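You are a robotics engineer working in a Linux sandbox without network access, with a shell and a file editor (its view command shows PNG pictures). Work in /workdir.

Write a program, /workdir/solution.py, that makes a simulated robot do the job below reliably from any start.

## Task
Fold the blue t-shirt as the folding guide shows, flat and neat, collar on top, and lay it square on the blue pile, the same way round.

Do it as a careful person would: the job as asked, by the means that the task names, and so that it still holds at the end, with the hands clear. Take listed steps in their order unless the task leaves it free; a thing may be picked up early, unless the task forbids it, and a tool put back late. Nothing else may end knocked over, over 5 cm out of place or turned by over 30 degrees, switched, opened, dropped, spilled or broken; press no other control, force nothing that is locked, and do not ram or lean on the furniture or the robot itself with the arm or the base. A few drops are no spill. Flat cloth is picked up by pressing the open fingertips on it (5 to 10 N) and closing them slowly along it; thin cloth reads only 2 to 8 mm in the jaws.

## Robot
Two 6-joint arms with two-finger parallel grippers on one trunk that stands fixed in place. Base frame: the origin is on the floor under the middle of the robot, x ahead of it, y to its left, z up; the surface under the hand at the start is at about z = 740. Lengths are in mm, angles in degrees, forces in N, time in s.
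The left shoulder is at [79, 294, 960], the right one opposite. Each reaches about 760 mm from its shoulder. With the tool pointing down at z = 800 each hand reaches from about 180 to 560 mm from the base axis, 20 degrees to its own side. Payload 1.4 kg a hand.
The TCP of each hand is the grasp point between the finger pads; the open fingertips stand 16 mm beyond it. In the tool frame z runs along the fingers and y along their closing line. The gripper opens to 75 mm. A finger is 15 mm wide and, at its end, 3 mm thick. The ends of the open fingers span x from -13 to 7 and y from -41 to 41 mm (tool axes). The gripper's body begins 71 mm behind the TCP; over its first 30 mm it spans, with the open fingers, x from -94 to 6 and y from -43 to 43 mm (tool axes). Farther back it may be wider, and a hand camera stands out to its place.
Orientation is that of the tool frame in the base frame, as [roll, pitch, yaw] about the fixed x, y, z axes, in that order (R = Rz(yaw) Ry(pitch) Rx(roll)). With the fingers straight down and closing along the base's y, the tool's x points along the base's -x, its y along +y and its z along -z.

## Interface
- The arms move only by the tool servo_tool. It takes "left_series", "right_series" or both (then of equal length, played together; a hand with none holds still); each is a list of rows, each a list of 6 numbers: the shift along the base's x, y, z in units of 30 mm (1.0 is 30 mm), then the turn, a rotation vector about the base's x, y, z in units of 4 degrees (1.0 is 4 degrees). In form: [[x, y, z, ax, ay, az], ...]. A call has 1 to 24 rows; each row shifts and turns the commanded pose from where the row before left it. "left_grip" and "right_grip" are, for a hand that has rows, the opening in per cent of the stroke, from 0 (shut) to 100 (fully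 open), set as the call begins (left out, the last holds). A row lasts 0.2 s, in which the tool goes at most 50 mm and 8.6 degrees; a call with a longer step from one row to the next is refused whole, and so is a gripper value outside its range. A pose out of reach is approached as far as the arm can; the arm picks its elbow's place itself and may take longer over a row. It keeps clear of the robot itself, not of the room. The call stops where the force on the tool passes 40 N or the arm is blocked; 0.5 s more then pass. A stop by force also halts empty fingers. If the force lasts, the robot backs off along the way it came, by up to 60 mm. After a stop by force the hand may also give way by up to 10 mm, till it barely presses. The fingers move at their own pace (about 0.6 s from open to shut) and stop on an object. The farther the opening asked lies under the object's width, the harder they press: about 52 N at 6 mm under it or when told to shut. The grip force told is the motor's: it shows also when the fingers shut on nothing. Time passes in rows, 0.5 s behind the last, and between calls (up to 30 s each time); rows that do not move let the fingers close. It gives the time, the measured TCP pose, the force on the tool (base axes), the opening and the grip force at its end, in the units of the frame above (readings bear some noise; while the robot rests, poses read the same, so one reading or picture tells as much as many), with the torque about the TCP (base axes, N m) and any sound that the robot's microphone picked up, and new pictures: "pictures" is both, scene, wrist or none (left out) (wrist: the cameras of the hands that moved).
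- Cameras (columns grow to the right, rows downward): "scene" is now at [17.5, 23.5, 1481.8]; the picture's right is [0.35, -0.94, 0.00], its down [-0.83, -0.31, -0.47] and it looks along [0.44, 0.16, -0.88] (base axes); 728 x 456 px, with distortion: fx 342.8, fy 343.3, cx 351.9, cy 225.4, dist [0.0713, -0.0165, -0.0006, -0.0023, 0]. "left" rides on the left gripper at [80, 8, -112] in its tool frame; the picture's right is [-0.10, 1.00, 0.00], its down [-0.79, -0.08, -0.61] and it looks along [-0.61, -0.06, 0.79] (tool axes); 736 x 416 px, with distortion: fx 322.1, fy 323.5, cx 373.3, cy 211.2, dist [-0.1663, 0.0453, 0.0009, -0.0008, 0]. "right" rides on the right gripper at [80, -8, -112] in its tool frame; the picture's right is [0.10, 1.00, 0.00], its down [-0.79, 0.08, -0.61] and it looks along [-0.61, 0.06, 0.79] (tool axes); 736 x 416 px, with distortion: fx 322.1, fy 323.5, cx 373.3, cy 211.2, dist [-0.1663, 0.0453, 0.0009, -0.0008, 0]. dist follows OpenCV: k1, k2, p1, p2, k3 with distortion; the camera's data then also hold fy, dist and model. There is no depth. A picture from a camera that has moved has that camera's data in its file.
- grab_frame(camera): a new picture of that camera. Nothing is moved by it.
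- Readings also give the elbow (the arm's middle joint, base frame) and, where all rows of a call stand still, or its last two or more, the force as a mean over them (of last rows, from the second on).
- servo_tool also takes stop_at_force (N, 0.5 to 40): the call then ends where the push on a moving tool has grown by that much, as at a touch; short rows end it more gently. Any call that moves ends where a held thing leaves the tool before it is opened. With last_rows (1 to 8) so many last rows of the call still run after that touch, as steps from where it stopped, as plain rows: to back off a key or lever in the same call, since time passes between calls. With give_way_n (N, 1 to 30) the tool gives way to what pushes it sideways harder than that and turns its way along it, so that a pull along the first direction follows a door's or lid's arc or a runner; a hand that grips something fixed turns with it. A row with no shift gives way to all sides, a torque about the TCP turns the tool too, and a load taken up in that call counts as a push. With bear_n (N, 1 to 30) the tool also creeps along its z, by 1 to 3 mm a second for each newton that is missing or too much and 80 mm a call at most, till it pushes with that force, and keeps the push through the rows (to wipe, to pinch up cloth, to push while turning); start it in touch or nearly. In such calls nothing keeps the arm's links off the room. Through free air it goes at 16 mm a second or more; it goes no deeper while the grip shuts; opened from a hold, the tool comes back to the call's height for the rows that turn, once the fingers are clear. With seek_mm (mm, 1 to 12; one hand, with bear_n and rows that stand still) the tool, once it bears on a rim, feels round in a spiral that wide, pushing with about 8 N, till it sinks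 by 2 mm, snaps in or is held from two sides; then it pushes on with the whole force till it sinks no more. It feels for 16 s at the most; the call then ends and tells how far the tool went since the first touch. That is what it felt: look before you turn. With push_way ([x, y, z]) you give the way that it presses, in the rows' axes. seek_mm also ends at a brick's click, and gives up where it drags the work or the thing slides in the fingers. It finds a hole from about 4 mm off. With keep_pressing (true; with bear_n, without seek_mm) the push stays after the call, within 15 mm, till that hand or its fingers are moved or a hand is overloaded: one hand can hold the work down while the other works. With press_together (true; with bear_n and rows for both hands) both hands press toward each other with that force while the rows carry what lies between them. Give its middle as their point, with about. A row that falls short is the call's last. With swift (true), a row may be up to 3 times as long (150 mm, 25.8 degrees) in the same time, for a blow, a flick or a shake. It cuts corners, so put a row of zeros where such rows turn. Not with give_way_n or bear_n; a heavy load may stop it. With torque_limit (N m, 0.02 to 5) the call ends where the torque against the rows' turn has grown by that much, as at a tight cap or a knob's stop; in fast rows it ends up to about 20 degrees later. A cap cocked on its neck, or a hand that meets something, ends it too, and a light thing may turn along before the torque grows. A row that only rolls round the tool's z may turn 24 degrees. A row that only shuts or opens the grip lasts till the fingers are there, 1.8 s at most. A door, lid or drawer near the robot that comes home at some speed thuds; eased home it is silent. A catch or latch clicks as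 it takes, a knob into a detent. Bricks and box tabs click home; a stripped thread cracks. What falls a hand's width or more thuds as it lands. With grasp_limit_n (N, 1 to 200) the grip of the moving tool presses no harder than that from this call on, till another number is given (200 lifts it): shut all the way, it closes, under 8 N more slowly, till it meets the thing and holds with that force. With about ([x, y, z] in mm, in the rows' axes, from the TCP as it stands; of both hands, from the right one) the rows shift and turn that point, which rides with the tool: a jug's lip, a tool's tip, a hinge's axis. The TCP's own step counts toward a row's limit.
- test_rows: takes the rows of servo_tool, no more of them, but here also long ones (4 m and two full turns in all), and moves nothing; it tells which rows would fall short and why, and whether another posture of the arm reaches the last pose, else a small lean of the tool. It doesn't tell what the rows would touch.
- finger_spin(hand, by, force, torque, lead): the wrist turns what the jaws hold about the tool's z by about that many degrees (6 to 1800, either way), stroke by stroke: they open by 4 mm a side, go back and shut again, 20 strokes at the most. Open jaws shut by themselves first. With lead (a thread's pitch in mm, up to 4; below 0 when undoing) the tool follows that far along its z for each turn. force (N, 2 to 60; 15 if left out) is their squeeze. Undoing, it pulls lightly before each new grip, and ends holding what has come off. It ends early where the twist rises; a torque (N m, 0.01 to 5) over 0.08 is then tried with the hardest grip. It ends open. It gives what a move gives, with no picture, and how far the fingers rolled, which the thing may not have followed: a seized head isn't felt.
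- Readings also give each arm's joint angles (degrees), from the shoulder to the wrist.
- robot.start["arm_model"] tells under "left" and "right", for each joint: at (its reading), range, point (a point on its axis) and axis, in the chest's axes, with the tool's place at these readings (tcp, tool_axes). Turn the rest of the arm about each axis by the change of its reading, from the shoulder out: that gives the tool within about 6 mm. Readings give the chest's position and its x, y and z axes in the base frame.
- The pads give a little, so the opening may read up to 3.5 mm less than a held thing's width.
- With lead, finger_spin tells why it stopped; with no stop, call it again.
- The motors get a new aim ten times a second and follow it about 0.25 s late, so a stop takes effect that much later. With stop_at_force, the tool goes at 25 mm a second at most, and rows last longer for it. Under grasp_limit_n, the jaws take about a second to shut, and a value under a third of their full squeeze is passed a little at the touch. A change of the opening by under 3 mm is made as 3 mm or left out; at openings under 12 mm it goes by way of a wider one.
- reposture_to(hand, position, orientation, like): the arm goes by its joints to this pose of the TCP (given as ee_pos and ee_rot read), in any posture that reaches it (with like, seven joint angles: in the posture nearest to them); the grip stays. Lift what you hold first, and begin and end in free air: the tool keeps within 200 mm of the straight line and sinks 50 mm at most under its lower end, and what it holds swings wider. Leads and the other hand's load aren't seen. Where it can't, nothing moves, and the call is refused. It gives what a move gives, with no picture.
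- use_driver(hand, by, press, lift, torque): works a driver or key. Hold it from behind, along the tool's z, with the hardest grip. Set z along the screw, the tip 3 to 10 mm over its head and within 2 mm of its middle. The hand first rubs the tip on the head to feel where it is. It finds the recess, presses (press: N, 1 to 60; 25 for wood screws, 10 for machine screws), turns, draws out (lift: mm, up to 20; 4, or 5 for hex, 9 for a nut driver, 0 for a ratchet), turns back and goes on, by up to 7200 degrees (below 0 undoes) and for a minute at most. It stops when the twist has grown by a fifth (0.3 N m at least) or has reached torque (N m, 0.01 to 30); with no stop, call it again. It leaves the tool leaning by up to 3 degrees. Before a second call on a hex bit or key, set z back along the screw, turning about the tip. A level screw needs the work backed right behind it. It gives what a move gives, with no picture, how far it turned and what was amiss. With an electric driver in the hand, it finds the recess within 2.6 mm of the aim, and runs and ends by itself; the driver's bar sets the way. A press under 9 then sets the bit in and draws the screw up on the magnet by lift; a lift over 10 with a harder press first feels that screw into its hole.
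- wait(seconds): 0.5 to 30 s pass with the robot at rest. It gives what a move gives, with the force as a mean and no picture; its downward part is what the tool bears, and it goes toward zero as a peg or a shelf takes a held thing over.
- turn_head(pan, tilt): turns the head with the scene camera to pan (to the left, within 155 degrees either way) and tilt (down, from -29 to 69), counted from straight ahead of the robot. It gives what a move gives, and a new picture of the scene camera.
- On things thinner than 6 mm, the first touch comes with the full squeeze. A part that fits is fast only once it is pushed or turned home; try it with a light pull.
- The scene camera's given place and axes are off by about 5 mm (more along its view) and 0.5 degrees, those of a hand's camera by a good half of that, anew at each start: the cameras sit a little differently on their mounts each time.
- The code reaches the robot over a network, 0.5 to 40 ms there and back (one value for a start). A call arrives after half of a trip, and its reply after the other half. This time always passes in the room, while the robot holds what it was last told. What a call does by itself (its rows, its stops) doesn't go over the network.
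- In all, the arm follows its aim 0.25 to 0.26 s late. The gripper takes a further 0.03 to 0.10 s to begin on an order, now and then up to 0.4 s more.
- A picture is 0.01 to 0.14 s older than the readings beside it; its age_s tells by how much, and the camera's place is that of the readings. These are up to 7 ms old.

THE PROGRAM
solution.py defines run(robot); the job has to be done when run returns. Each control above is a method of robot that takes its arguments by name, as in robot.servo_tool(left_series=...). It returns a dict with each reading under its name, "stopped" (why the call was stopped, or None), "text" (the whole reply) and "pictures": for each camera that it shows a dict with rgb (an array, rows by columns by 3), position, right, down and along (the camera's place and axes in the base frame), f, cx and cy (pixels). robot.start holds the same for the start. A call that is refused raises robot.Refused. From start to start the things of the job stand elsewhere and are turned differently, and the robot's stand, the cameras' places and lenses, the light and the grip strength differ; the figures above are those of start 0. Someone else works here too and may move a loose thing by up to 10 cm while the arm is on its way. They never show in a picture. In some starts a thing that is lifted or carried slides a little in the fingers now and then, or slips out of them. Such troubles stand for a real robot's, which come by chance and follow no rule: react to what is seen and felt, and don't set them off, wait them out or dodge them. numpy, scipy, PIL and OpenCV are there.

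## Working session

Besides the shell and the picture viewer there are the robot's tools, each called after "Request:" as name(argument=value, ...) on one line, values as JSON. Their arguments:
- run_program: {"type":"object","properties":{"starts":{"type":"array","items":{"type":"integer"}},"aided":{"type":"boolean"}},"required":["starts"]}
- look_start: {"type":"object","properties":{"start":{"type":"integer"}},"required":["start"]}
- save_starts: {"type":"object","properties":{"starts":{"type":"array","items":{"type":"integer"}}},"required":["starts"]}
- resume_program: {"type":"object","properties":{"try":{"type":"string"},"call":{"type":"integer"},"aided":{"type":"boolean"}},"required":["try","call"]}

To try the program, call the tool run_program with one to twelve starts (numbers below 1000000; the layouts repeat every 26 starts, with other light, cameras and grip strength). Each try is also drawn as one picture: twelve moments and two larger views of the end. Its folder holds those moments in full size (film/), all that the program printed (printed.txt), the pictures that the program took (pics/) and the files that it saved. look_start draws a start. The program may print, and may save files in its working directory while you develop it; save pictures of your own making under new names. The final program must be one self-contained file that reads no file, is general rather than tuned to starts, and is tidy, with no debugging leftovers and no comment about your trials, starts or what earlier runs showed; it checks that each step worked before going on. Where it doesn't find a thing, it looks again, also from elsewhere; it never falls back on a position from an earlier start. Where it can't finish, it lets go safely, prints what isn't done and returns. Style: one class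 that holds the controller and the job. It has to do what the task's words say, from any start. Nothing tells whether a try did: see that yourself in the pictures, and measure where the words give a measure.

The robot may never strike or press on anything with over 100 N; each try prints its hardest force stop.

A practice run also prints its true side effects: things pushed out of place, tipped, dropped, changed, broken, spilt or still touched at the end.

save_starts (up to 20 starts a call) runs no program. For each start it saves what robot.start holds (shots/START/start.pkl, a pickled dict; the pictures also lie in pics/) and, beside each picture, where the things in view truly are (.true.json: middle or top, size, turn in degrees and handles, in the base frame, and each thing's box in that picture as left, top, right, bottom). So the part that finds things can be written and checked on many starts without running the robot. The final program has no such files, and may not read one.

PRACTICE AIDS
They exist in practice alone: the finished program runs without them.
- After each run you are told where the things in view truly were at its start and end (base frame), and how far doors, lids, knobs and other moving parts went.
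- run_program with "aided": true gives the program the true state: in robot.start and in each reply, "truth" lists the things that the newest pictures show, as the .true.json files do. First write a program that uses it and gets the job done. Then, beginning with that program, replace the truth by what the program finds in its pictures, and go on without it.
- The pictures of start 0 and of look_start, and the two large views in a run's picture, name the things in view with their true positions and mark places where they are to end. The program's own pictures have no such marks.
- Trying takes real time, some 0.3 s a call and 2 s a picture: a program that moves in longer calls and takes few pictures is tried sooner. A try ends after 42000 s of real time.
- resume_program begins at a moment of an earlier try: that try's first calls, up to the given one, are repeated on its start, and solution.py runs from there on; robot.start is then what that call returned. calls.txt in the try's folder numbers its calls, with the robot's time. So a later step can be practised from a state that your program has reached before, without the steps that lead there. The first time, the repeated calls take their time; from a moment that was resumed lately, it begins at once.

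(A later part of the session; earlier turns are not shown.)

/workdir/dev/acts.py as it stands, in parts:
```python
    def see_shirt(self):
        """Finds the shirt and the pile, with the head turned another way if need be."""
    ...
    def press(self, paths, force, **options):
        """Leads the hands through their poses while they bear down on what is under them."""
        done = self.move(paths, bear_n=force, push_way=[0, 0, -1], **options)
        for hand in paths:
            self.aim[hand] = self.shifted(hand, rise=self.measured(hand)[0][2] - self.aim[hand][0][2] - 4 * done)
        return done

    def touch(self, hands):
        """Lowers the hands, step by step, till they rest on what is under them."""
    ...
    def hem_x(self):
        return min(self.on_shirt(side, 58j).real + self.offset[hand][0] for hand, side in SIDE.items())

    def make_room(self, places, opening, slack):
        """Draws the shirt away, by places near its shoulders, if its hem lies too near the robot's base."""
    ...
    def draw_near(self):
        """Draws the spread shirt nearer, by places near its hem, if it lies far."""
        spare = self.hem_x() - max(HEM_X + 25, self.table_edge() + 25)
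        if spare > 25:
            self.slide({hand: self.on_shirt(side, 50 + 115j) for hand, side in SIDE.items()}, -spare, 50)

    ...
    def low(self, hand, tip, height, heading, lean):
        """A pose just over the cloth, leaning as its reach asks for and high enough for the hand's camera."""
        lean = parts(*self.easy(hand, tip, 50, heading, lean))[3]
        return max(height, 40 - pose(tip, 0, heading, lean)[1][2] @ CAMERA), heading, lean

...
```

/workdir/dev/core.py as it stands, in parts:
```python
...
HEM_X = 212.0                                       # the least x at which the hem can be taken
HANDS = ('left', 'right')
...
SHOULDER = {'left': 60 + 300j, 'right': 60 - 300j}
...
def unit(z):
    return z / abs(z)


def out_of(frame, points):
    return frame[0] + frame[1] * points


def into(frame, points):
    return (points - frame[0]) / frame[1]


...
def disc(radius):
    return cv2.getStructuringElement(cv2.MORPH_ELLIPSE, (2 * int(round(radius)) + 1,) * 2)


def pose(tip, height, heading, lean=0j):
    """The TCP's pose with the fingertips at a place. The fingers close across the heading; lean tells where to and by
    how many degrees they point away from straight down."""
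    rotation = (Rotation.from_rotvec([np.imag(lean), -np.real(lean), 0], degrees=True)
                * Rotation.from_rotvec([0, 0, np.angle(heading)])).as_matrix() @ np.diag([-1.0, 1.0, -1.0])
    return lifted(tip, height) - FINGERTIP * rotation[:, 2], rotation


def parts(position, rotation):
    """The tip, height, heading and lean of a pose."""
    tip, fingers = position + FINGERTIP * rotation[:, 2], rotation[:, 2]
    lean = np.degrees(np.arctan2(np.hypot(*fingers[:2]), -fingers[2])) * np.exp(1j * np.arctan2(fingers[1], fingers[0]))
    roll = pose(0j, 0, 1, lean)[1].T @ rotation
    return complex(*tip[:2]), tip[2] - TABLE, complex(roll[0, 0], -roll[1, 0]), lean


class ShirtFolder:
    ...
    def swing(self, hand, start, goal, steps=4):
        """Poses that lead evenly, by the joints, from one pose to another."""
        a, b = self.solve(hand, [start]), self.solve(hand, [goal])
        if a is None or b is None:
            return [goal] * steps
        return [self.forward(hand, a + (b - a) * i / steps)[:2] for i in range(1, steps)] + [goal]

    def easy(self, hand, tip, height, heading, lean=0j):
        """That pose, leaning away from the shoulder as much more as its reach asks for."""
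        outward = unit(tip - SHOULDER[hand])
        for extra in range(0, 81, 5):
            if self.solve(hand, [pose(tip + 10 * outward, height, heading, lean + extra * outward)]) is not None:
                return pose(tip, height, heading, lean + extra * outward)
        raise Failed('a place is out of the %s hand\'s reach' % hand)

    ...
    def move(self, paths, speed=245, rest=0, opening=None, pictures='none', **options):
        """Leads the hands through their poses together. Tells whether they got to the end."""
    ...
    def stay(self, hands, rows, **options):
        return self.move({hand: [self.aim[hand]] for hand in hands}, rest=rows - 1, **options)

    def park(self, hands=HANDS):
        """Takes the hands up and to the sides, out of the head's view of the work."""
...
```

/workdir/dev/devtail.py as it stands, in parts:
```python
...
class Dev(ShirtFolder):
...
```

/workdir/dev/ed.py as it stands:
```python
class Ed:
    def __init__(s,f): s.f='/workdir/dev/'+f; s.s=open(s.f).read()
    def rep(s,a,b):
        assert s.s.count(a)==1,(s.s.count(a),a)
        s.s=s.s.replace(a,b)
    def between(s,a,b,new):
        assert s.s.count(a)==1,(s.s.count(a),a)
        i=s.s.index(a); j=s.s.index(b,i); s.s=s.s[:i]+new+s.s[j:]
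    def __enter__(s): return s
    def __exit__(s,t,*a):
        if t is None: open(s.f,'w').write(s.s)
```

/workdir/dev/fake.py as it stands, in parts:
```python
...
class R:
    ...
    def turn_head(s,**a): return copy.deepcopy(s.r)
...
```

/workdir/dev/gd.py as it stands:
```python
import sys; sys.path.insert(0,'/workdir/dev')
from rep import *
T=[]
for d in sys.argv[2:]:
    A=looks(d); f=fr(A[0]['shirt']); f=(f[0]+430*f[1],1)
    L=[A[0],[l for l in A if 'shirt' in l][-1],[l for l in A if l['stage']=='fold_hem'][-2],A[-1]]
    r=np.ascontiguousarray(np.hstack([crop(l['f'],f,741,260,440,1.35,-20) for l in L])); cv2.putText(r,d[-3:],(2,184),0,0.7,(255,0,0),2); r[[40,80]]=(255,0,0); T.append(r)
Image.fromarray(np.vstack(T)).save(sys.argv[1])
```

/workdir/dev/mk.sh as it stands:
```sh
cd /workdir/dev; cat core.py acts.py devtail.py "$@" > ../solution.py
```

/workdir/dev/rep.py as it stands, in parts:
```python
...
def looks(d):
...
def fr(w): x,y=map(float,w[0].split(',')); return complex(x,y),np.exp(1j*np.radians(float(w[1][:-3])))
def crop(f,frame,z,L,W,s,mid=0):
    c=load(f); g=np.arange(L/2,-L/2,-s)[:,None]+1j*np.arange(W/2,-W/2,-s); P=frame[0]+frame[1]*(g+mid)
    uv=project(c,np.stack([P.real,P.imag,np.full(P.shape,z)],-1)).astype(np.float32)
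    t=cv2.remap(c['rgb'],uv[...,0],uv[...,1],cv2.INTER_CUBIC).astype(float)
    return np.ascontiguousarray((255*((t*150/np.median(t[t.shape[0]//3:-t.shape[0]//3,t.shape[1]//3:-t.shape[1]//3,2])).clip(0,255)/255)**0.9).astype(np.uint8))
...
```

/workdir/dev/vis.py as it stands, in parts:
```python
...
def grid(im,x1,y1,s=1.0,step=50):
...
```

View /tmp/a.png

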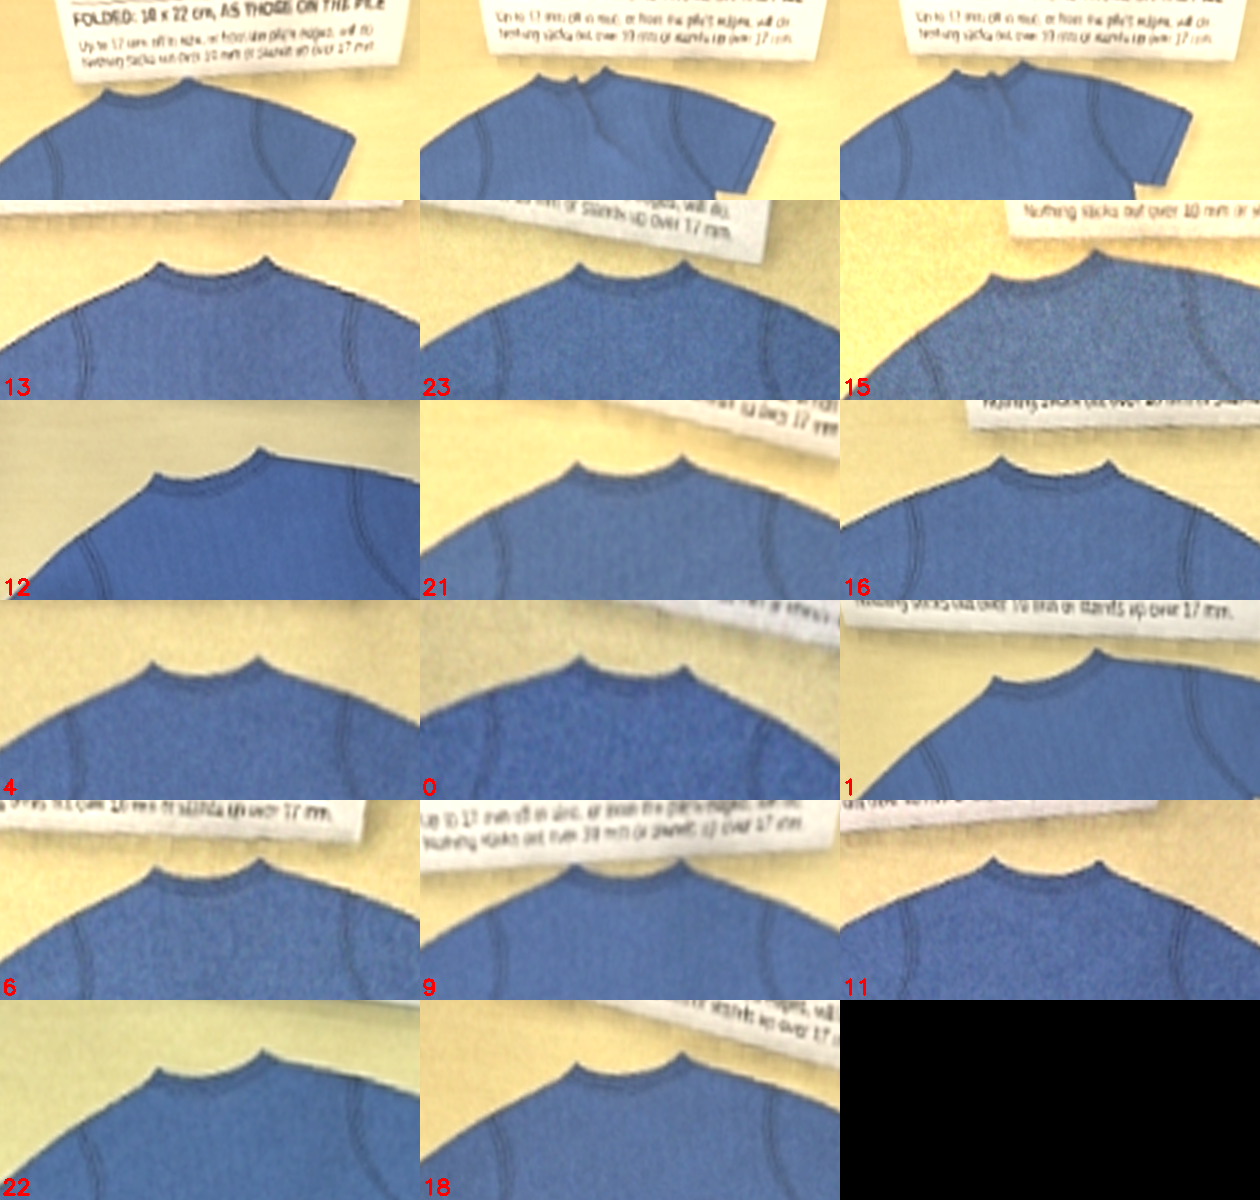

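```bash
cd /workdir; python dev/gd.py /tmp/a.png runs/063_start737 runs/061_start711 runs/061_start703; grep -E "touch|run|slide|shirt" runs/066_start738/log.txt | cut -c1-130
```

```text
shirt 198,36 9deg 0.86 ([0, 164, 164, 164, 164, 203, 236, 245, 155], [164, 164, 164, 164, 163, 200, 236, 241, 156])
4 run r t 10.7 [574.7  35.1 766.4] off [-0.1  0.5  2.3] F [0.1, -1.0, 1.0] cop - w 29.8  
5 touch r t 11.4 [573.8  34.3 761.6] off [-1.  -0.3  0.5] F [-3.1, -2.8, 1.0] cop - w 29.8  
6 touch r t 12.1 [574.4  34.4 759.5] off [-0.4 -0.2  1.4] F [-2.3, -0.6, 0.8] cop - w 29.8  
7 touch r t 12.9 [576.5  35.5 758.5] off [1.7 0.9 3.4] F [-5.0, -3.4, 4.3] cop -4 w 29.8  
8 touch r t 13.6 [577.   36.3 758.2] off [2.2 1.7 5. ] F [-3.7, -2.4, 4.4] cop -3 w 29.8  
9 touch r t 14.4 [577.5  36.7 758. ] off [2.7 2.1 6.7] F [-0.9, -0.5, 4.1] cop 4 w 29.8  
10 touch r t 15.1 [580.   38.  757.6] off [5.2 3.4 8.2] F [-0.2, -0.4, 6.7] cop 2 w 29.8  
11 run l t 18.3 [604.6 126.5 813.9] off [-2.2  1.   1.6] F [-5.7, 3.5, 3.3] cop - w 59.8  
12 run l t 21.6 [612.9 128.4 769.6] off [ 1.1  2.9 -2.7] F [5.9, -0.2, -1.9] cop - w 59.8  
shirt 217,35 7deg 0.74 ([164, 164, 164, 164, 164, 203, 235, 242, 155], [163, 163, 161, 160, 157, 155, 220, 239, 147])
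15 slide l t 31.7 [571.3 194.9 769. ] off [-1.2  0.4  2.5] F [0.9, 0.1, 1.2] cop - w 49.9  
15 slide r t 31.7 [595.3 -36.9 766.6] off [-0.8  1.4  1.7] F [2.8, 1.5, 0.6] cop - w 49.9  
16 touch l t 32.4 [571.  194.4 765.9] off [-1.5 -0.1  2.4] F [-0.1, -0.4, 0.8] cop - w 49.9  
16 touch r t 32.4 [594.9 -37.9 762. ] off [-1.2  0.4  0.1] F [-6.0, -2.7, 2.1] cop - w 49.9  
17 touch l t 33.2 [571.2 194.8 761.9] off [-1.3  0.3  1.4] F [-6.1, 1.3, 1.5] cop - w 49.9  
17 touch r t 33.2 [595.4 -37.9 761.3] off [-0.7  0.4  2.1] F [-1.1, -0.4, 0.7] cop - w 49.9  
18 touch l t 33.9 [571.3 194.9 760.8] off [-1.2  0.4  3.1] F [0.7, -0.1, 6.0] cop 28 w 49.9  
18 touch r t 33.9 [596.  -37.9 759.2] off [-0.1  0.4  3. ] F [-0.2, -0.1, 1.8] cop - w 49.9  
19 touch r t 34.6 [597.9 -37.6 758. ] off [1.8 0.7 4.5] F [-4.9, -2.6, 5.3] cop -5 w 49.9  
20 slide.press l t 35.4 [575.9 195.2 760.4] off [-2.9  0.7  2.7] F [-7.0, 0.8, 5.0] cop 12 w 49.9  
20 slide.press r t 35.4 [605.4 -36.2 757.8] off [3.  2.1 4.3] F [-6.9, -2.9, 5.5] cop -6 w 49.9  
shirt 224,31 10deg 0.73 ([164, 163, 161, 159, 157, 155, 217, 238, 151], [164, 165, 164, 164, 163, 164, 235, 240, 154])
```

View /tmp/a.png

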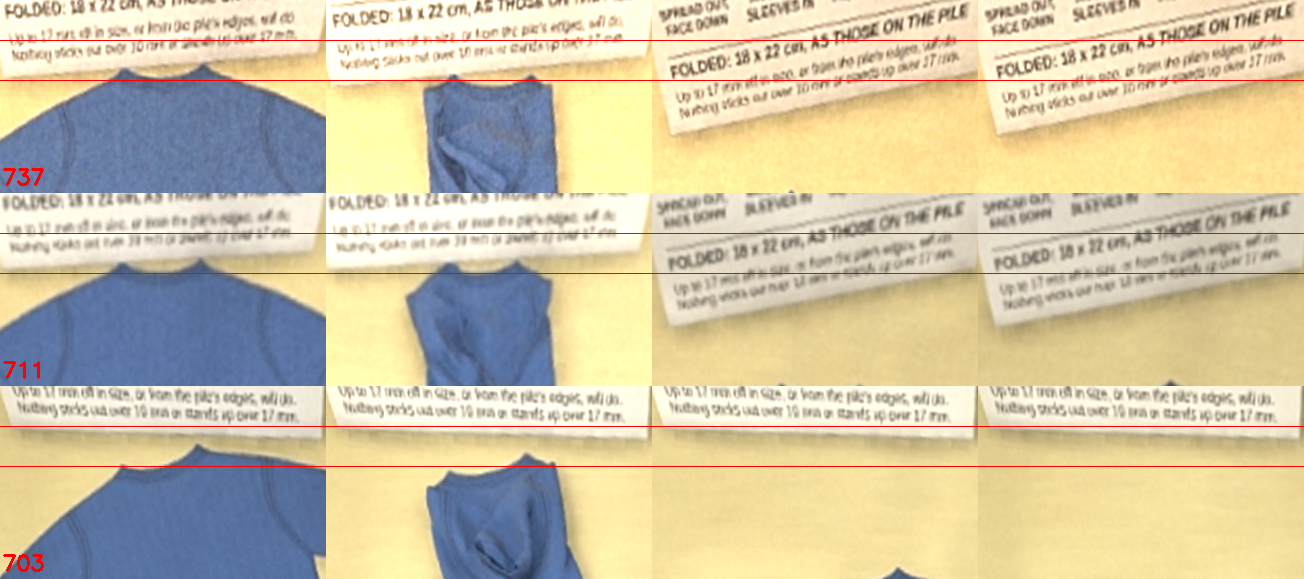

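```bash
cd /workdir/dev; cat > e29.py <<'E'
def run(robot):
    self=b=Dev(robot); b.park(); b.state=b.robot.turn_head(pan=-8,tilt=62); b.see_shirt()
    u,op,F=[(330,50,18),(390,50,18),(250,75,18)][b.v%3]
    other = cv2.morphologyEx(1 - (self.scene.table | self.scene.cloth), cv2.MORPH_OPEN, disc(8))
    guide = into(self.shirt, self.scene.grid[other > 0])
    guide = guide[(abs(guide.real - 460) < 60) & (abs(guide.imag) < 200)]
    gaps=[abs(guide-444-54j*s).min() for s in (1,-1)]
    aside=guide.imag.mean(); foot=out_of(self.shirt,complex(guide.real[abs(guide.imag-aside)<25].min(),aside))
    print(gaps,aside,foot,u,op,F)
    pusher,holder=sorted(HANDS,key=lambda hand:abs(foot-SHOULDER[hand]))
    d=np.clip(HEM_X-self.hem_x()+12,22,36)
    place=out_of(self.shirt,u+0j); st=parts(*b.easy(holder,place,0,unit(place-SHOULDER[holder])))[2:]
    b.move({holder:b.swing(holder,b.aim[holder],b.easy(holder,place,70,*st))+[pose(place,11,*st)]},opening=op); b.touch([holder])
    b.press({holder:[b.aim[holder]]},F,rest=4,keep_pressing=True)
    st=b.low(pusher,foot+d,20,unit(foot-SHOULDER[pusher]),0j); print(st); foot+=0.3*(st[0]-20)
    path=[b.easy(pusher,foot-20,st[0]+40,*st[1:])]+[pose(foot+x,*st) for x in (-15,d,-15)]
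    b.move({pusher:b.swing(pusher,b.aim[pusher],path[0])},opening=60)
    b.move({pusher:path[1:]},speed=60); b.stay([holder],1); b.park(); b.see_shirt()
    b.draw_near(); b.make_room([375 + 115j, 375 - 115j], 50, 0)
E
sh mk.sh e29.py; python fake.py 9 /workdir/runs/066_start738/pics/003_scene.png 2>&1 | tail -5; ls /workdir/runs/066_start738/pics/*.png
```

```text
[np.float64(9.406086613518518), np.float64(2.364956256595653)] -61.429484585925444 (642.3436007105921+41.15730337827397j) 330 50 18
(20, np.complex128(0.9137979680152571-0.40616902103827085j), np.complex128(41.489819900440665-17.42397327330933j))
time 47.600000000000016
/workdir/runs/066_start738/pics/000_left.png
/workdir/runs/066_start738/pics/000_right.png
/workdir/runs/066_start738/pics/000_scene.png
/workdir/runs/066_start738/pics/002_scene.png
/workdir/runs/066_start738/pics/003_scene.png
/workdir/runs/066_start738/pics/017_scene.png
/workdir/runs/066_start738/pics/027_scene.png
```

Request:
run_program(starts=[738,712,686,737,711,685], aided=true)

```text
start 738: the program ran to its end; ended at 28 s after 17 calls; force stops 0; side effects: none; picture: runs/067_start738/film.png
truly, at the start (base frame, mm): blue t-shirt middle [424.0, 65.0, 742.0], its own corners (two of the hem, then the upper outer ends) [[218.0, -132.0, 742.0], [172.0, 198.0, 742.0], [503.0, 331.0, 743.0], [571.0, -169.0, 743.0]], the middle of its top edge [625.0, 93.0, 742.0], 100% lying open; folded blue t-shirt middle [292.0, -367.0, 792.0], turned -91.0 degrees; folded blue t-shirt middle [296.0, -374.0, 771.0], turned -89.0 degrees; folded blue t-shirt middle [301.0, -370.0, 750.0], turned -92.0 degrees
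truly, at the end (base frame, mm): blue t-shirt middle [458.0, 79.0, 743.0], its own corners (two of the hem, then the upper outer ends) [[257.0, -116.0, 742.0], [210.0, 214.0, 742.0], [549.0, 338.0, 742.0], [608.0, -147.0, 742.0]], the middle of its top edge [641.0, 92.0, 748.0], 100% lying open; folded blue t-shirt middle [292.0, -367.0, 792.0], turned -91.0 degrees; folded blue t-shirt middle [296.0, -374.0, 771.0], turned -89.0 degrees; folded blue t-shirt middle [301.0, -370.0, 750.0], turned -92.0 degrees
[np.float64(9.406086613518518), np.float64(2.364956256595653)] -61.429484585925444 (642.3436007105921+41.15730337827397j) 390 50 18
(20, np.complex128(0.9137979680152571-0.40616902103827085j), np.complex128(41.489819900440665-17.42397327330933j))

start 712: the program crashed; ended at 22 s after 16 calls; force stops 0; side effects: family tee is still touched; picture: runs/067_start712/film.png
truly, at the start (base frame, mm): blue t-shirt middle [424.0, 65.0, 742.0], its own corners (two of the hem, then the upper outer ends) [[218.0, -132.0, 742.0], [172.0, 198.0, 742.0], [503.0, 331.0, 743.0], [571.0, -169.0, 743.0]], the middle of its top edge [625.0, 93.0, 742.0], 100% lying open; folded blue t-shirt middle [292.0, -367.0, 792.0], turned -91.0 degrees; folded blue t-shirt middle [296.0, -374.0, 771.0], turned -89.0 degrees; folded blue t-shirt middle [301.0, -370.0, 750.0], turned -92.0 degrees; folding guide middle [743.0, -16.0, 873.0], turned -87.0 degrees
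truly, at the end (base frame, mm): blue t-shirt middle [442.0, 75.0, 743.0], its own corners (two of the hem, then the upper outer ends) [[243.0, -123.0, 742.0], [190.0, 201.0, 742.0], [519.0, 338.0, 741.0], [587.0, -153.0, 742.0]], the middle of its top edge [632.0, 96.0, 742.0], 100% lying open; folding guide middle [743.0, -16.0, 873.0], turned -87.0 degrees
[np.float64(11.136186208748256), np.float64(2.4096711584277535)] -62.40307698532532 (642.6612444225009+35.098001804177905j) 330 50 18
(20, np.complex128(0.9103335278979136-0.41387542568379015j), np.complex128(41.341577290953104-17.772844091370136j))
Traceback (most recent call last):
  File "solution.py", line 917, in run
    b.move({pusher:path[1:]},speed=60); b.stay([holder],1); b.park(); b.see_shirt()
                                                            ~~~~~~^^
  File "solution.py", line 215, in park
    raise Failed('an arm cannot be taken aside')
<run_path>.Failed: an arm cannot be taken aside

start 686: the program crashed; ended at 22 s after 15 calls; force stops 0; side effects: none; picture: runs/067_start686/film.png
truly, at the start (base frame, mm): blue t-shirt middle [424.0, 65.0, 742.0], its own corners (two of the hem, then the upper outer ends) [[218.0, -132.0, 742.0], [172.0, 198.0, 742.0], [503.0, 331.0, 743.0], [571.0, -168.0, 743.0]], the middle of its top edge [625.0, 93.0, 742.0], 100% lying open; folded blue t-shirt middle [292.0, -367.0, 792.0], turned -91.0 degrees; folded blue t-shirt middle [296.0, -374.0, 771.0], turned -89.0 degrees; folded blue t-shirt middle [301.0, -370.0, 750.0], turned -92.0 degrees
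truly, at the end (base frame, mm): blue t-shirt middle [425.0, 65.0, 742.0], its own corners (two of the hem, then the upper outer ends) [[219.0, -131.0, 742.0], [172.0, 198.0, 742.0], [503.0, 331.0, 742.0], [571.0, -168.0, 742.0]], the middle of its top edge [625.0, 93.0, 742.0], 100% lying open; folding guide middle [743.0, -16.0, 873.0], turned -87.0 degrees
[np.float64(10.427009394535483), np.float64(2.239866895177333)] -52.66696023290646 (658.8000514557309+47.155600512852246j) 250 75 18
(20, np.complex128(0.9212397970273254-0.38899516240314896j), np.complex128(41.6758950658488-16.974091152705636j))
Traceback (most recent call last):
  File "solution.py", line 917, in run
    b.move({pusher:path[1:]},speed=60); b.stay([holder],1); b.park(); b.see_shirt()
                                                            ~~~~~~^^
  File "solution.py", line 215, in park
    raise Failed('an arm cannot be taken aside')
<run_path>.Failed: an arm cannot be taken aside

start 737: the program crashed; ended at 25 s after 16 calls; force stops 0; side effects: none; picture: runs/067_start737/film.png
truly, at the start (base frame, mm): blue t-shirt middle [496.0, -63.0, 742.0], its own corners (two of the hem, then the upper outer ends) [[271.0, -238.0, 742.0], [258.0, 94.0, 742.0], [600.0, 194.0, 743.0], [620.0, -311.0, 743.0]], the middle of its top edge [698.0, -55.0, 742.0], 100% lying open; folded blue t-shirt middle [330.0, -359.0, 792.0], turned -99.0 degrees; folded blue t-shirt middle [332.0, -368.0, 771.0], turned -98.0 degrees; folded blue t-shirt middle [338.0, -365.0, 750.0], turned -100.0 degrees
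truly, at the end (base frame, mm): blue t-shirt middle [530.0, -61.0, 743.0], its own corners (two of the hem, then the upper outer ends) [[334.0, -261.0, 742.0], [277.0, 67.0, 742.0], [617.0, 191.0, 741.0], [692.0, -276.0, 742.0]], the middle of its top edge [712.0, -43.0, 742.0], 99% lying open; folding guide middle [828.0, -34.0, 873.0], turned -85.0 degrees; folded blue t-shirt middle [330.0, -359.0, 792.0], turned -99.0 degrees; folded blue t-shirt middle [338.0, -365.0, 750.0], turned -100.0 degrees
[np.float64(4.066761271757767), np.float64(3.2506758830525304)] 5.250178095208242 (717.6998150047561-52.515919264018116j) 390 50 18
(np.float64(53.27805786714844), np.complex128(0.9359324778458384+0.3521794953050915j), np.complex128(56.37906211813424+20.5280626138844j))
Traceback (most recent call last):
  File "solution.py", line 917, in run
    b.move({pusher:path[1:]},speed=60); b.stay([holder],1); b.park(); b.see_shirt()
                                                            ~~~~~~^^
  File "solution.py", line 215, in park
    raise Failed('an arm cannot be taken aside')
<run_path>.Failed: an arm cannot be taken aside

start 711: the program crashed; ended at 31 s after 21 calls; force stops 0; side effects: none; picture: runs/067_start711/film.png
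truly, at the start (base frame, mm): blue t-shirt middle [496.0, -63.0, 742.0], its own corners (two of the hem, then the upper outer ends) [[271.0, -238.0, 742.0], [258.0, 94.0, 742.0], [600.0, 194.0, 743.0], [620.0, -311.0, 743.0]], the middle of its top edge [698.0, -55.0, 742.0], 100% lying open; folded blue t-shirt middle [330.0, -359.0, 792.0], turned -99.0 degrees; folded blue t-shirt middle [332.0, -368.0, 771.0], turned -98.0 degrees; folded blue t-shirt middle [338.0, -365.0, 750.0], turned -100.0 degrees
truly, at the end (base frame, mm): blue t-shirt middle [514.0, -71.0, 743.0], its own corners (two of the hem, then the upper outer ends) [[285.0, -234.0, 742.0], [294.0, 94.0, 742.0], [619.0, 173.0, 741.0], [623.0, -311.0, 741.0]], the middle of its top edge [701.0, -56.0, 742.0], 99% lying open; folded blue t-shirt middle [330.0, -359.0, 792.0], turned -99.0 degrees; folded blue t-shirt middle [332.0, -368.0, 771.0], turned -98.0 degrees; folded blue t-shirt middle [338.0, -365.0, 750.0], turned -100.0 degrees
[np.float64(2.35981461400336), np.float64(0.6661919471710797)] 3.468165449695695 (705.978199972019-40.55462358597552j) 330 50 18
(np.float64(53.277496932843775), np.complex128(0.927953628712903+0.37269567070004445j), np.complex128(55.92943716405908+21.723214737040333j))
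Traceback (most recent call last):
  File "solution.py", line 917, in run
    b.move({pusher:path[1:]},speed=60); b.stay([holder],1); b.park(); b.see_shirt()
                                                                      ~~~~~~~~~~~^^
  File "solution.py", line 384, in see_shirt
    raise Failed('the shirt or the pile is not to be seen')
<run_path>.Failed: the shirt or the pile is not to be seen

start 685: the program crashed; ended at 19 s after 12 calls; force stops 0; side effects: none; picture: runs/067_start685/film.png
truly, at the start (base frame, mm): blue t-shirt middle [496.0, -63.0, 742.0], its own corners (two of the hem, then the upper outer ends) [[271.0, -238.0, 742.0], [258.0, 94.0, 742.0], [600.0, 194.0, 743.0], [620.0, -311.0, 743.0]], the middle of its top edge [698.0, -55.0, 742.0], 100% lying open; folded blue t-shirt middle [330.0, -359.0, 792.0], turned -99.0 degrees; folded blue t-shirt middle [332.0, -368.0, 771.0], turned -98.0 degrees; folded blue t-shirt middle [338.0, -365.0, 750.0], turned -100.0 degrees
truly, at the end (base frame, mm): blue t-shirt middle [497.0, -64.0, 742.0], its own corners (two of the hem, then the upper outer ends) [[272.0, -238.0, 742.0], [261.0, 93.0, 742.0], [599.0, 192.0, 742.0], [620.0, -311.0, 742.0]], the middle of its top edge [699.0, -55.0, 742.0], 100% lying open; folding guide middle [808.0, -42.0, 873.0], turned -86.0 degrees; folded blue t-shirt middle [338.0, -365.0, 750.0], turned -100.0 degrees; folded blue t-shirt middle [330.0, -359.0, 792.0], turned -99.0 degrees; folded blue t-shirt middle [332.0, -368.0, 771.0], turned -98.0 degrees
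[np.float64(0.8445617549663692), np.float64(0.5192395900979243)] 4.606903288570784 (698.2602184659837-56.75065669771268j) 250 75 18
(np.float64(41.28754023272864), np.complex128(0.934437757953141+0.35612648948303105j), np.complex128(51.608983532234674+19.01349044151358j))
Traceback (most recent call last):
  File "solution.py", line 917, in run
    b.move({pusher:path[1:]},speed=60); b.stay([holder],1); b.park(); b.see_shirt()
                                                            ~~~~~~^^
  File "solution.py", line 215, in park
    raise Failed('an arm cannot be taken aside')
<run_path>.Failed: an arm cannot be taken aside
```

```bash
cd /workdir; cat > dev/g2.py <<'E'
import sys; sys.path.insert(0,'dev')
from rep import *
T=[]
for d in sys.argv[1:]:
    L=looks(d); f=fr(L[0]['shirt']); L=(L+L[-1:]*2)[:3]
    r=np.ascontiguousarray(np.hstack([crop(l['f'],(f[0]+390*f[1],1),741,280,560,1.3) for l in L])); r[[30,60]]=(255,0,0); cv2.putText(r,d[-3:],(2,194),0,0.7,(255,0,0),2); T.append(r)
Image.fromarray(np.vstack(T)).save('/tmp/a.png')
E
python dev/g2.py runs/067*; grep -h -E " run|short" runs/067_start73*/log.txt | cut -c1-200
```

```text
4 run l t 9.0 [650.4 -55.4 766.7] off [ 3.  -1.4  6.5] F [-4.0, 2.1, 3.2] cop - w 50.0  
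10 run.press l t 14.1 [656.6 -59.4 761.4] off [ 9.2 -5.4 11.4] F [-5.0, 4.1, 21.1] cop -3 w 50.0  
11 run r t 18.7 [710.8 -96.2 854.8] off [ 16.1 -38.9  13.5] F [-6.7, -19.5, 10.3] cop 132 w 58.4  
12 run r t 21.6 [718.4 -75.9 814.3] off [ 18.7 -18.6  13. ] F [17.9, -3.3, -2.7] cop - w 59.5  
13 run.stay l t 22.3 [659.  -57.3 762.1] off [11.6 -3.3  4.7] F [-12.6, 8.8, 18.8] cop -9 w 50.4  
   ! left hand out of reach, approached as far as the arm can: row 3 (row 3: the arm would meet the other arm; short by 17.0 mm and 0.0 degrees)
   ! left hand out of reach, approached as far as the arm can: row 1 (row 1: the arm would meet the other arm; short by 35.0 mm and 0.0 degrees)
   ! left hand out of reach, approached as far as the arm can: row 1 (row 1: the arm would meet the other arm; short by 41.0 mm and 0.0 degrees)
4 run r t 10.8 [575.7  88.8 765. ] off [-0.4  0.5  1.7] F [-1.7, -2.4, 0.7] cop - w 49.9  
12 run.press r t 17.6 [592.8 103.2 753.7] off [16.7 14.9  6.8] F [-3.5, -2.6, 12.6] cop 15 w 49.9  
13 run l t 20.9 [596.7 187.8 842.5] off [-15.2 142.3  31.2] F [-2.0, 6.2, 4.3] cop -74 w 59.5  
   ! left hand out of reach, approached as far as the arm can: row 13 (row 13: the arm would meet the other arm; short by 45.0 mm and 4.0 degrees)
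14 run l t 21.7 [599.6 185.4 841.4] off [-17.3 139.9  70.1] F [-3.2, 8.2, 8.9] cop -68 w 59.5  
   ! left hand out of reach, approached as far as the arm can: row 1 (row 1: the arm would meet the other arm; short by 4.0 mm and 0.0 degrees)
15 run.stay r t 22.4 [605.5 107.4 750.8] off [29.4 19.1  1.1] F [-3.7, -6.1, 15.8] cop 28 w 49.3  
```

View /tmp/a.png

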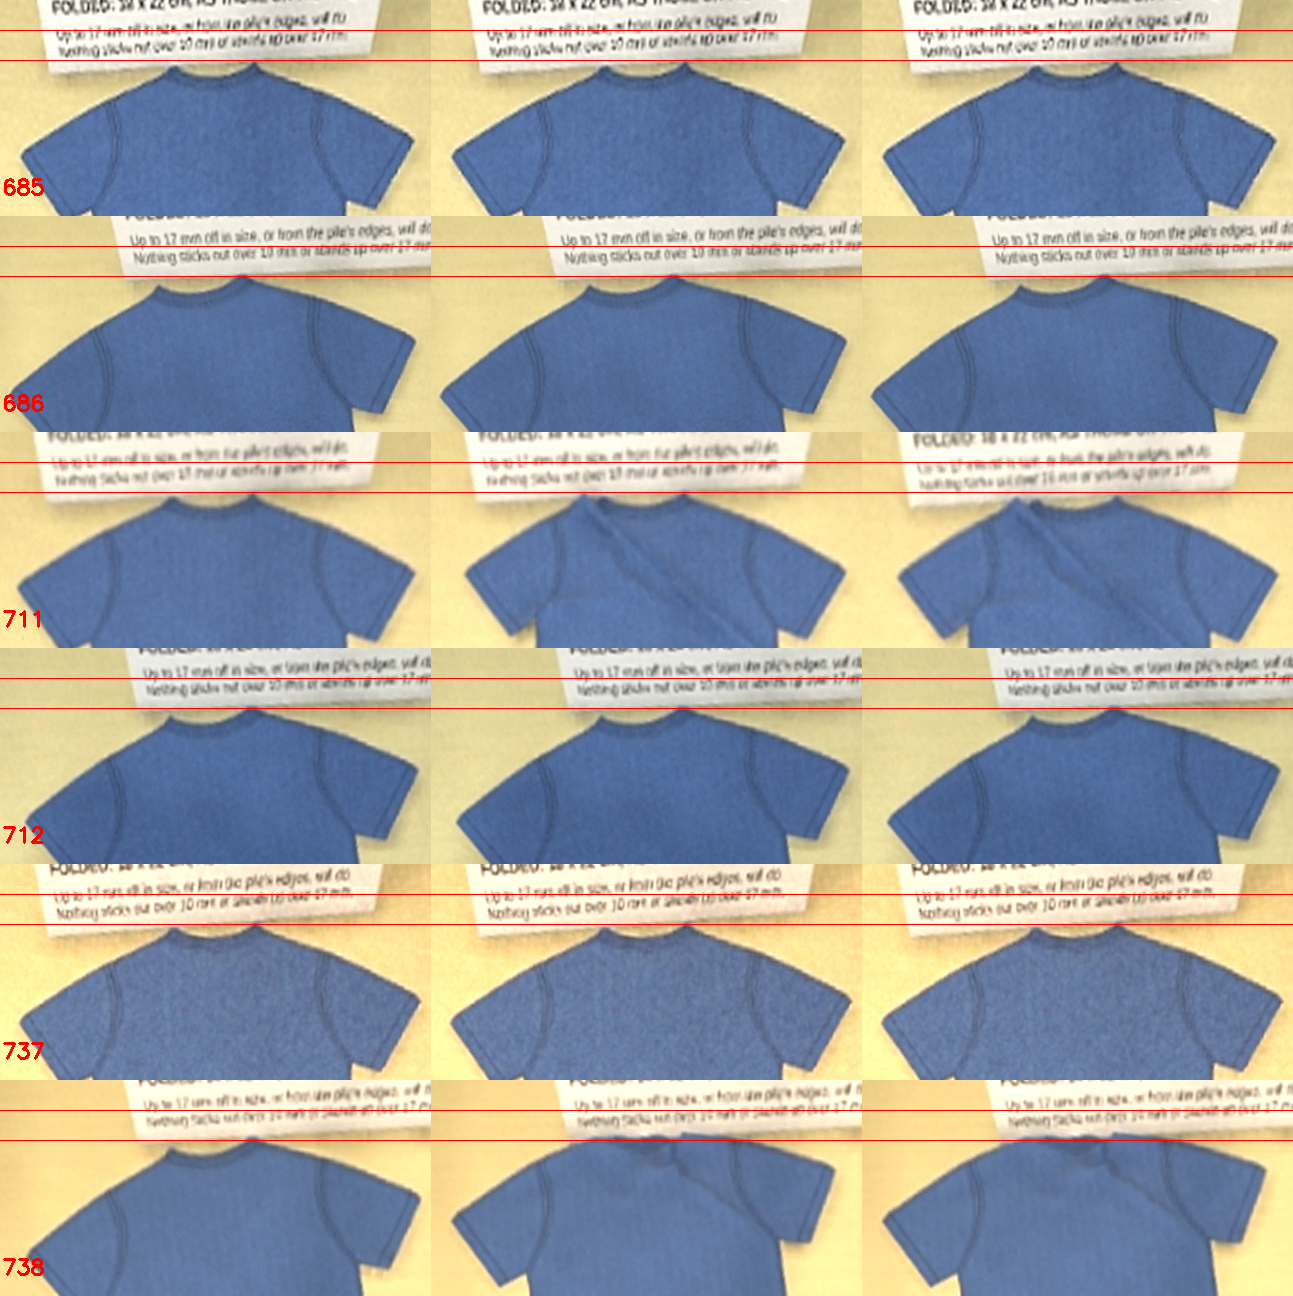

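```bash
cd /workdir/dev; python - <<'E'
from ed import Ed
with Ed('e29.py') as e:
    e.rep("[(330,50,18),(390,50,18),(250,75,18)]","[(50,75,0),(50,75,15),(50,30,15)]")
    e.rep("place=out_of(self.shirt,u+0j); st=parts(*b.easy(holder,place,0,unit(place-SHOULDER[holder])))[2:]","place=out_of(self.shirt,u+1j*np.clip(4*(gaps[1]-gaps[0]),-54,54)); st=(b.shirt[1],0j)")
    e.rep("    b.press({holder","    if F: b.press({holder")
E
sh mk.sh e29.py; python fake.py 9 /workdir/runs/066_start738/pics/003_scene.png 2>&1 | tail -5
```

```text
[np.float64(9.406086613518518), np.float64(2.364956256595653)] -61.429484585925444 (642.3436007105921+41.15730337827397j) 50 75 0
(20, np.complex128(0.9137979680152571-0.40616902103827085j), np.complex128(41.489819900440665-17.42397327330933j))
time 44.500000000000014
```

Request:
run_program(starts=[738,712,686,737,711,685], aided=true)

```text
start 738: the program ran to its end; ended at 40 s after 22 calls; force stops 0; side effects: none; picture: runs/068_start738/film.png
truly, at the start (base frame, mm): blue t-shirt middle [424.0, 65.0, 742.0], its own corners (two of the hem, then the upper outer ends) [[218.0, -132.0, 742.0], [172.0, 198.0, 742.0], [503.0, 331.0, 743.0], [571.0, -169.0, 743.0]], the middle of its top edge [625.0, 93.0, 742.0], 100% lying open; folded blue t-shirt middle [292.0, -367.0, 792.0], turned -91.0 degrees; folded blue t-shirt middle [296.0, -374.0, 771.0], turned -89.0 degrees; folded blue t-shirt middle [301.0, -370.0, 750.0], turned -92.0 degrees
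truly, at the end (base frame, mm): blue t-shirt middle [454.0, 61.0, 742.0], its own corners (two of the hem, then the upper outer ends) [[255.0, -140.0, 742.0], [198.0, 187.0, 742.0], [530.0, 324.0, 742.0], [608.0, -164.0, 742.0]], the middle of its top edge [650.0, 93.0, 742.0], 100% lying open; folded blue t-shirt middle [292.0, -367.0, 792.0], turned -91.0 degrees; folded blue t-shirt middle [296.0, -374.0, 771.0], turned -89.0 degrees; folded blue t-shirt middle [301.0, -370.0, 750.0], turned -92.0 degrees
[np.float64(9.406086613518518), np.float64(2.364956256595653)] -61.429484585925444 (642.3436007105921+41.15730337827397j) 50 75 15
(20, np.complex128(0.9137979680152571-0.40616902103827085j), np.complex128(41.489819900440665-17.42397327330933j))

start 712: the program ran to its end; ended at 39 s after 22 calls; force stops 0; side effects: none; picture: runs/068_start712/film.png
truly, at the start (base frame, mm): blue t-shirt middle [424.0, 65.0, 742.0], its own corners (two of the hem, then the upper outer ends) [[218.0, -132.0, 742.0], [172.0, 198.0, 742.0], [503.0, 331.0, 743.0], [571.0, -169.0, 743.0]], the middle of its top edge [625.0, 93.0, 742.0], 100% lying open; folded blue t-shirt middle [292.0, -367.0, 792.0], turned -91.0 degrees; folded blue t-shirt middle [296.0, -374.0, 771.0], turned -89.0 degrees; folded blue t-shirt middle [301.0, -370.0, 750.0], turned -92.0 degrees; folding guide middle [743.0, -16.0, 873.0], turned -87.0 degrees
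truly, at the end (base frame, mm): blue t-shirt middle [455.0, 62.0, 742.0], its own corners (two of the hem, then the upper outer ends) [[255.0, -138.0, 742.0], [201.0, 190.0, 742.0], [534.0, 323.0, 742.0], [608.0, -163.0, 742.0]], the middle of its top edge [652.0, 93.0, 742.0], 100% lying open; folded blue t-shirt middle [292.0, -367.0, 792.0], turned -91.0 degrees; folded blue t-shirt middle [296.0, -374.0, 771.0], turned -89.0 degrees; folded blue t-shirt middle [301.0, -370.0, 750.0], turned -92.0 degrees
[np.float64(11.136186208748256), np.float64(2.4096711584277535)] -62.40307698532532 (642.6612444225009+35.098001804177905j) 50 75 0
(20, np.complex128(0.9103335278979136-0.41387542568379015j), np.complex128(41.341577290953104-17.772844091370136j))

start 686: the program ran to its end; ended at 38 s after 22 calls; force stops 0; side effects: none; picture: runs/068_start686/film.png
truly, at the start (base frame, mm): blue t-shirt middle [424.0, 65.0, 742.0], its own corners (two of the hem, then the upper outer ends) [[218.0, -132.0, 742.0], [172.0, 198.0, 742.0], [503.0, 331.0, 743.0], [571.0, -168.0, 743.0]], the middle of its top edge [625.0, 93.0, 742.0], 100% lying open; folded blue t-shirt middle [292.0, -367.0, 792.0], turned -91.0 degrees; folded blue t-shirt middle [296.0, -374.0, 771.0], turned -89.0 degrees; folded blue t-shirt middle [301.0, -370.0, 750.0], turned -92.0 degrees
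truly, at the end (base frame, mm): blue t-shirt middle [442.0, 63.0, 742.0], its own corners (two of the hem, then the upper outer ends) [[240.0, -134.0, 742.0], [189.0, 195.0, 742.0], [525.0, 322.0, 742.0], [594.0, -163.0, 742.0]], the middle of its top edge [637.0, 90.0, 742.0], 100% lying open; folded blue t-shirt middle [292.0, -367.0, 792.0], turned -91.0 degrees; folded blue t-shirt middle [296.0, -374.0, 771.0], turned -89.0 degrees; folded blue t-shirt middle [301.0, -370.0, 750.0], turned -92.0 degrees
[np.float64(10.516140051155627), np.float64(2.3797776936122066)] -52.47002787843063 (659.0958190472968+47.515652135417426j) 50 30 15
(20, np.complex128(0.9215068846030963-0.38836202392754077j), np.complex128(41.68715257394994-16.94642470482255j))

start 737: the program crashed; ended at 22 s after 14 calls; force stops 0; side effects: none; picture: runs/068_start737/film.png
truly, at the start (base frame, mm): blue t-shirt middle [496.0, -63.0, 742.0], its own corners (two of the hem, then the upper outer ends) [[271.0, -238.0, 742.0], [258.0, 94.0, 742.0], [600.0, 194.0, 743.0], [620.0, -311.0, 743.0]], the middle of its top edge [698.0, -55.0, 742.0], 100% lying open; folded blue t-shirt middle [330.0, -359.0, 792.0], turned -99.0 degrees; folded blue t-shirt middle [332.0, -368.0, 771.0], turned -98.0 degrees; folded blue t-shirt middle [338.0, -365.0, 750.0], turned -100.0 degrees
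truly, at the end (base frame, mm): blue t-shirt middle [502.0, -64.0, 742.0], its own corners (two of the hem, then the upper outer ends) [[274.0, -235.0, 742.0], [269.0, 93.0, 742.0], [608.0, 188.0, 741.0], [621.0, -310.0, 742.0]], the middle of its top edge [704.0, -56.0, 742.0], 100% lying open; folding guide middle [820.0, -42.0, 873.0], turned -84.0 degrees; folded blue t-shirt middle [330.0, -359.0, 792.0], turned -99.0 degrees; folded blue t-shirt middle [338.0, -365.0, 750.0], turned -100.0 degrees; folded blue t-shirt middle [332.0, -368.0, 771.0], turned -98.0 degrees
[np.float64(4.066761271757767), np.float64(3.2506758830525304)] 5.250178095208242 (717.6998150047561-52.515919264018116j) 50 75 15
(np.float64(53.27805786714844), np.complex128(0.9359324778458384+0.3521794953050915j), np.complex128(56.37906211813424+20.5280626138844j))
Traceback (most recent call last):
  File "solution.py", line 917, in run
    b.move({pusher:path[1:]},speed=60); b.stay([holder],1); b.park(); b.see_shirt()
                                                            ~~~~~~^^
  File "solution.py", line 215, in park
    raise Failed('an arm cannot be taken aside')
<run_path>.Failed: an arm cannot be taken aside

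start 711: the program crashed; ended at 22 s after 13 calls; force stops 0; side effects: none; picture: runs/068_start711/film.png
truly, at the start (base frame, mm): blue t-shirt middle [496.0, -63.0, 742.0], its own corners (two of the hem, then the upper outer ends) [[271.0, -238.0, 742.0], [258.0, 94.0, 742.0], [600.0, 194.0, 743.0], [620.0, -311.0, 743.0]], the middle of its top edge [698.0, -55.0, 742.0], 100% lying open; folded blue t-shirt middle [330.0, -359.0, 792.0], turned -99.0 degrees; folded blue t-shirt middle [332.0, -368.0, 771.0], turned -98.0 degrees; folded blue t-shirt middle [338.0, -365.0, 750.0], turned -100.0 degrees
truly, at the end (base frame, mm): blue t-shirt middle [502.0, -63.0, 742.0], its own corners (two of the hem, then the upper outer ends) [[276.0, -235.0, 742.0], [268.0, 94.0, 742.0], [606.0, 190.0, 741.0], [623.0, -309.0, 742.0]], the middle of its top edge [704.0, -54.0, 742.0], 100% lying open; folding guide middle [818.0, -40.0, 873.0], turned -85.0 degrees; folded blue t-shirt middle [330.0, -359.0, 792.0], turned -99.0 degrees; folded blue t-shirt middle [332.0, -368.0, 771.0], turned -98.0 degrees; folded blue t-shirt middle [338.0, -365.0, 750.0], turned -100.0 degrees
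[np.float64(2.35981461400336), np.float64(0.6661919471710797)] 3.468165449695695 (705.978199972019-40.55462358597552j) 50 75 0
(np.float64(53.277496932843775), np.complex128(0.927953628712903+0.37269567070004445j), np.complex128(55.92943716405908+21.723214737040333j))
Traceback (most recent call last):
  File "solution.py", line 917, in run
    b.move({pusher:path[1:]},speed=60); b.stay([holder],1); b.park(); b.see_shirt()
                                                            ~~~~~~^^
  File "solution.py", line 215, in park
    raise Failed('an arm cannot be taken aside')
<run_path>.Failed: an arm cannot be taken aside

start 685: the program crashed; ended at 24 s after 15 calls; force stops 0; side effects: none; picture: runs/068_start685/film.png
truly, at the start (base frame, mm): blue t-shirt middle [496.0, -63.0, 742.0], its own corners (two of the hem, then the upper outer ends) [[271.0, -238.0, 742.0], [258.0, 94.0, 742.0], [600.0, 194.0, 743.0], [620.0, -311.0, 743.0]], the middle of its top edge [698.0, -55.0, 742.0], 100% lying open; folded blue t-shirt middle [330.0, -359.0, 792.0], turned -99.0 degrees; folded blue t-shirt middle [332.0, -368.0, 771.0], turned -98.0 degrees; folded blue t-shirt middle [338.0, -365.0, 750.0], turned -100.0 degrees
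truly, at the end (base frame, mm): blue t-shirt middle [498.0, -63.0, 742.0], its own corners (two of the hem, then the upper outer ends) [[272.0, -237.0, 742.0], [261.0, 95.0, 742.0], [602.0, 192.0, 741.0], [620.0, -311.0, 742.0]], the middle of its top edge [700.0, -56.0, 742.0], 100% lying open; folding guide middle [812.0, -42.0, 873.0], turned -86.0 degrees; folded blue t-shirt middle [330.0, -359.0, 792.0], turned -99.0 degrees; folded blue t-shirt middle [332.0, -368.0, 771.0], turned -98.0 degrees; folded blue t-shirt middle [338.0, -365.0, 750.0], turned -100.0 degrees
[np.float64(0.6910711061461932), np.float64(0.6691548200181706)] 4.562041159001599 (698.397753907325-56.62138003091459j) 50 30 15
(np.float64(41.287539998022964), np.complex128(0.9344003161158257+0.3562247173381502j), np.complex128(51.60699063135124+19.018898968542473j))
Traceback (most recent call last):
  File "solution.py", line 917, in run
    b.move({pusher:path[1:]},speed=60); b.stay([holder],1); b.park(); b.see_shirt()
                                                            ~~~~~~^^
  File "solution.py", line 215, in park
    raise Failed('an arm cannot be taken aside')
<run_path>.Failed: an arm cannot be taken aside
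```

```bash
cd /workdir; python dev/g2.py runs/068*; grep -h -E " run|short" runs/068_start73*/log.txt | cut -c1-200
```

```text
4 run l t 8.4 [318.5 -82.3 768.6] off [-0.7 -1.4  1.6] F [-1.7, 1.6, 1.3] cop - w 75.0  
8 run.press l t 12.0 [316.6 -81.6 760. ] off [-2.6 -0.7  1.7] F [1.0, 2.7, 14.7] cop -31 w 74.8  
9 run r t 16.6 [693.2 -57.3 841. ] off [-1.5 -0.  -0.3] F [-5.8, -1.4, 1.2] cop - w 60.0  
10 run r t 18.7 [730.2 -58.5 810.9] off [30.5 -1.2  9.6] F [-6.9, -4.0, 5.0] cop -2 w 60.0  
   ! right hand out of reach, approached as far as the arm can: row 8 (row 8: the arm would meet the other arm; short by 9.0 mm and 0.0 degrees)
11 run.stay l t 19.4 [315.9 -82.6 760. ] off [-3.3 -1.7  4. ] F [1.9, 5.7, 16.6] cop -35 w 74.8  
   ! left hand out of reach, approached as far as the arm can: row 1 (row 1: the arm would meet the other arm; short by 43.0 mm and 0.0 degrees)
   ! left hand out of reach, approached as far as the arm can: row 1 (row 1: the arm would meet the other arm; short by 11.0 mm and 0.0 degrees)
   ! left hand out of reach, approached as far as the arm can: row 1 (row 1: the arm would meet the other arm; short by 36.0 mm and 0.0 degrees)
4 run r t 9.8 [251.9  16.4 768.2] off [-0.4  0.5  1.2] F [-1.4, -3.3, 0.3] cop - w 75.0  
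9 run.press r t 13.7 [252.1  16.3 757.8] off [-0.2  0.4  2.4] F [0.4, 0.0, 14.6] cop -29 w 75.0  
   ! right hand out of reach, approached as far as the arm can: row 2 (row 2: the arm would meet the robot's body; short by 0.0 mm and 0.0 degrees)
10 run l t 17.3 [610.7  45.  811.9] off [-1.2 -0.5  0.6] F [-3.8, 1.6, -0.4] cop - w 60.1  
11 run l t 20.6 [614.5  45.9 767.2] off [-2.4  0.4 -4.1] F [4.7, -2.3, -1.4] cop - w 60.1  
12 run.stay r t 21.4 [252.2  16.  757.6] off [ 0.1 -0.3 -0.2] F [0.4, 0.5, 16.6] cop -31 w 75.0  
```

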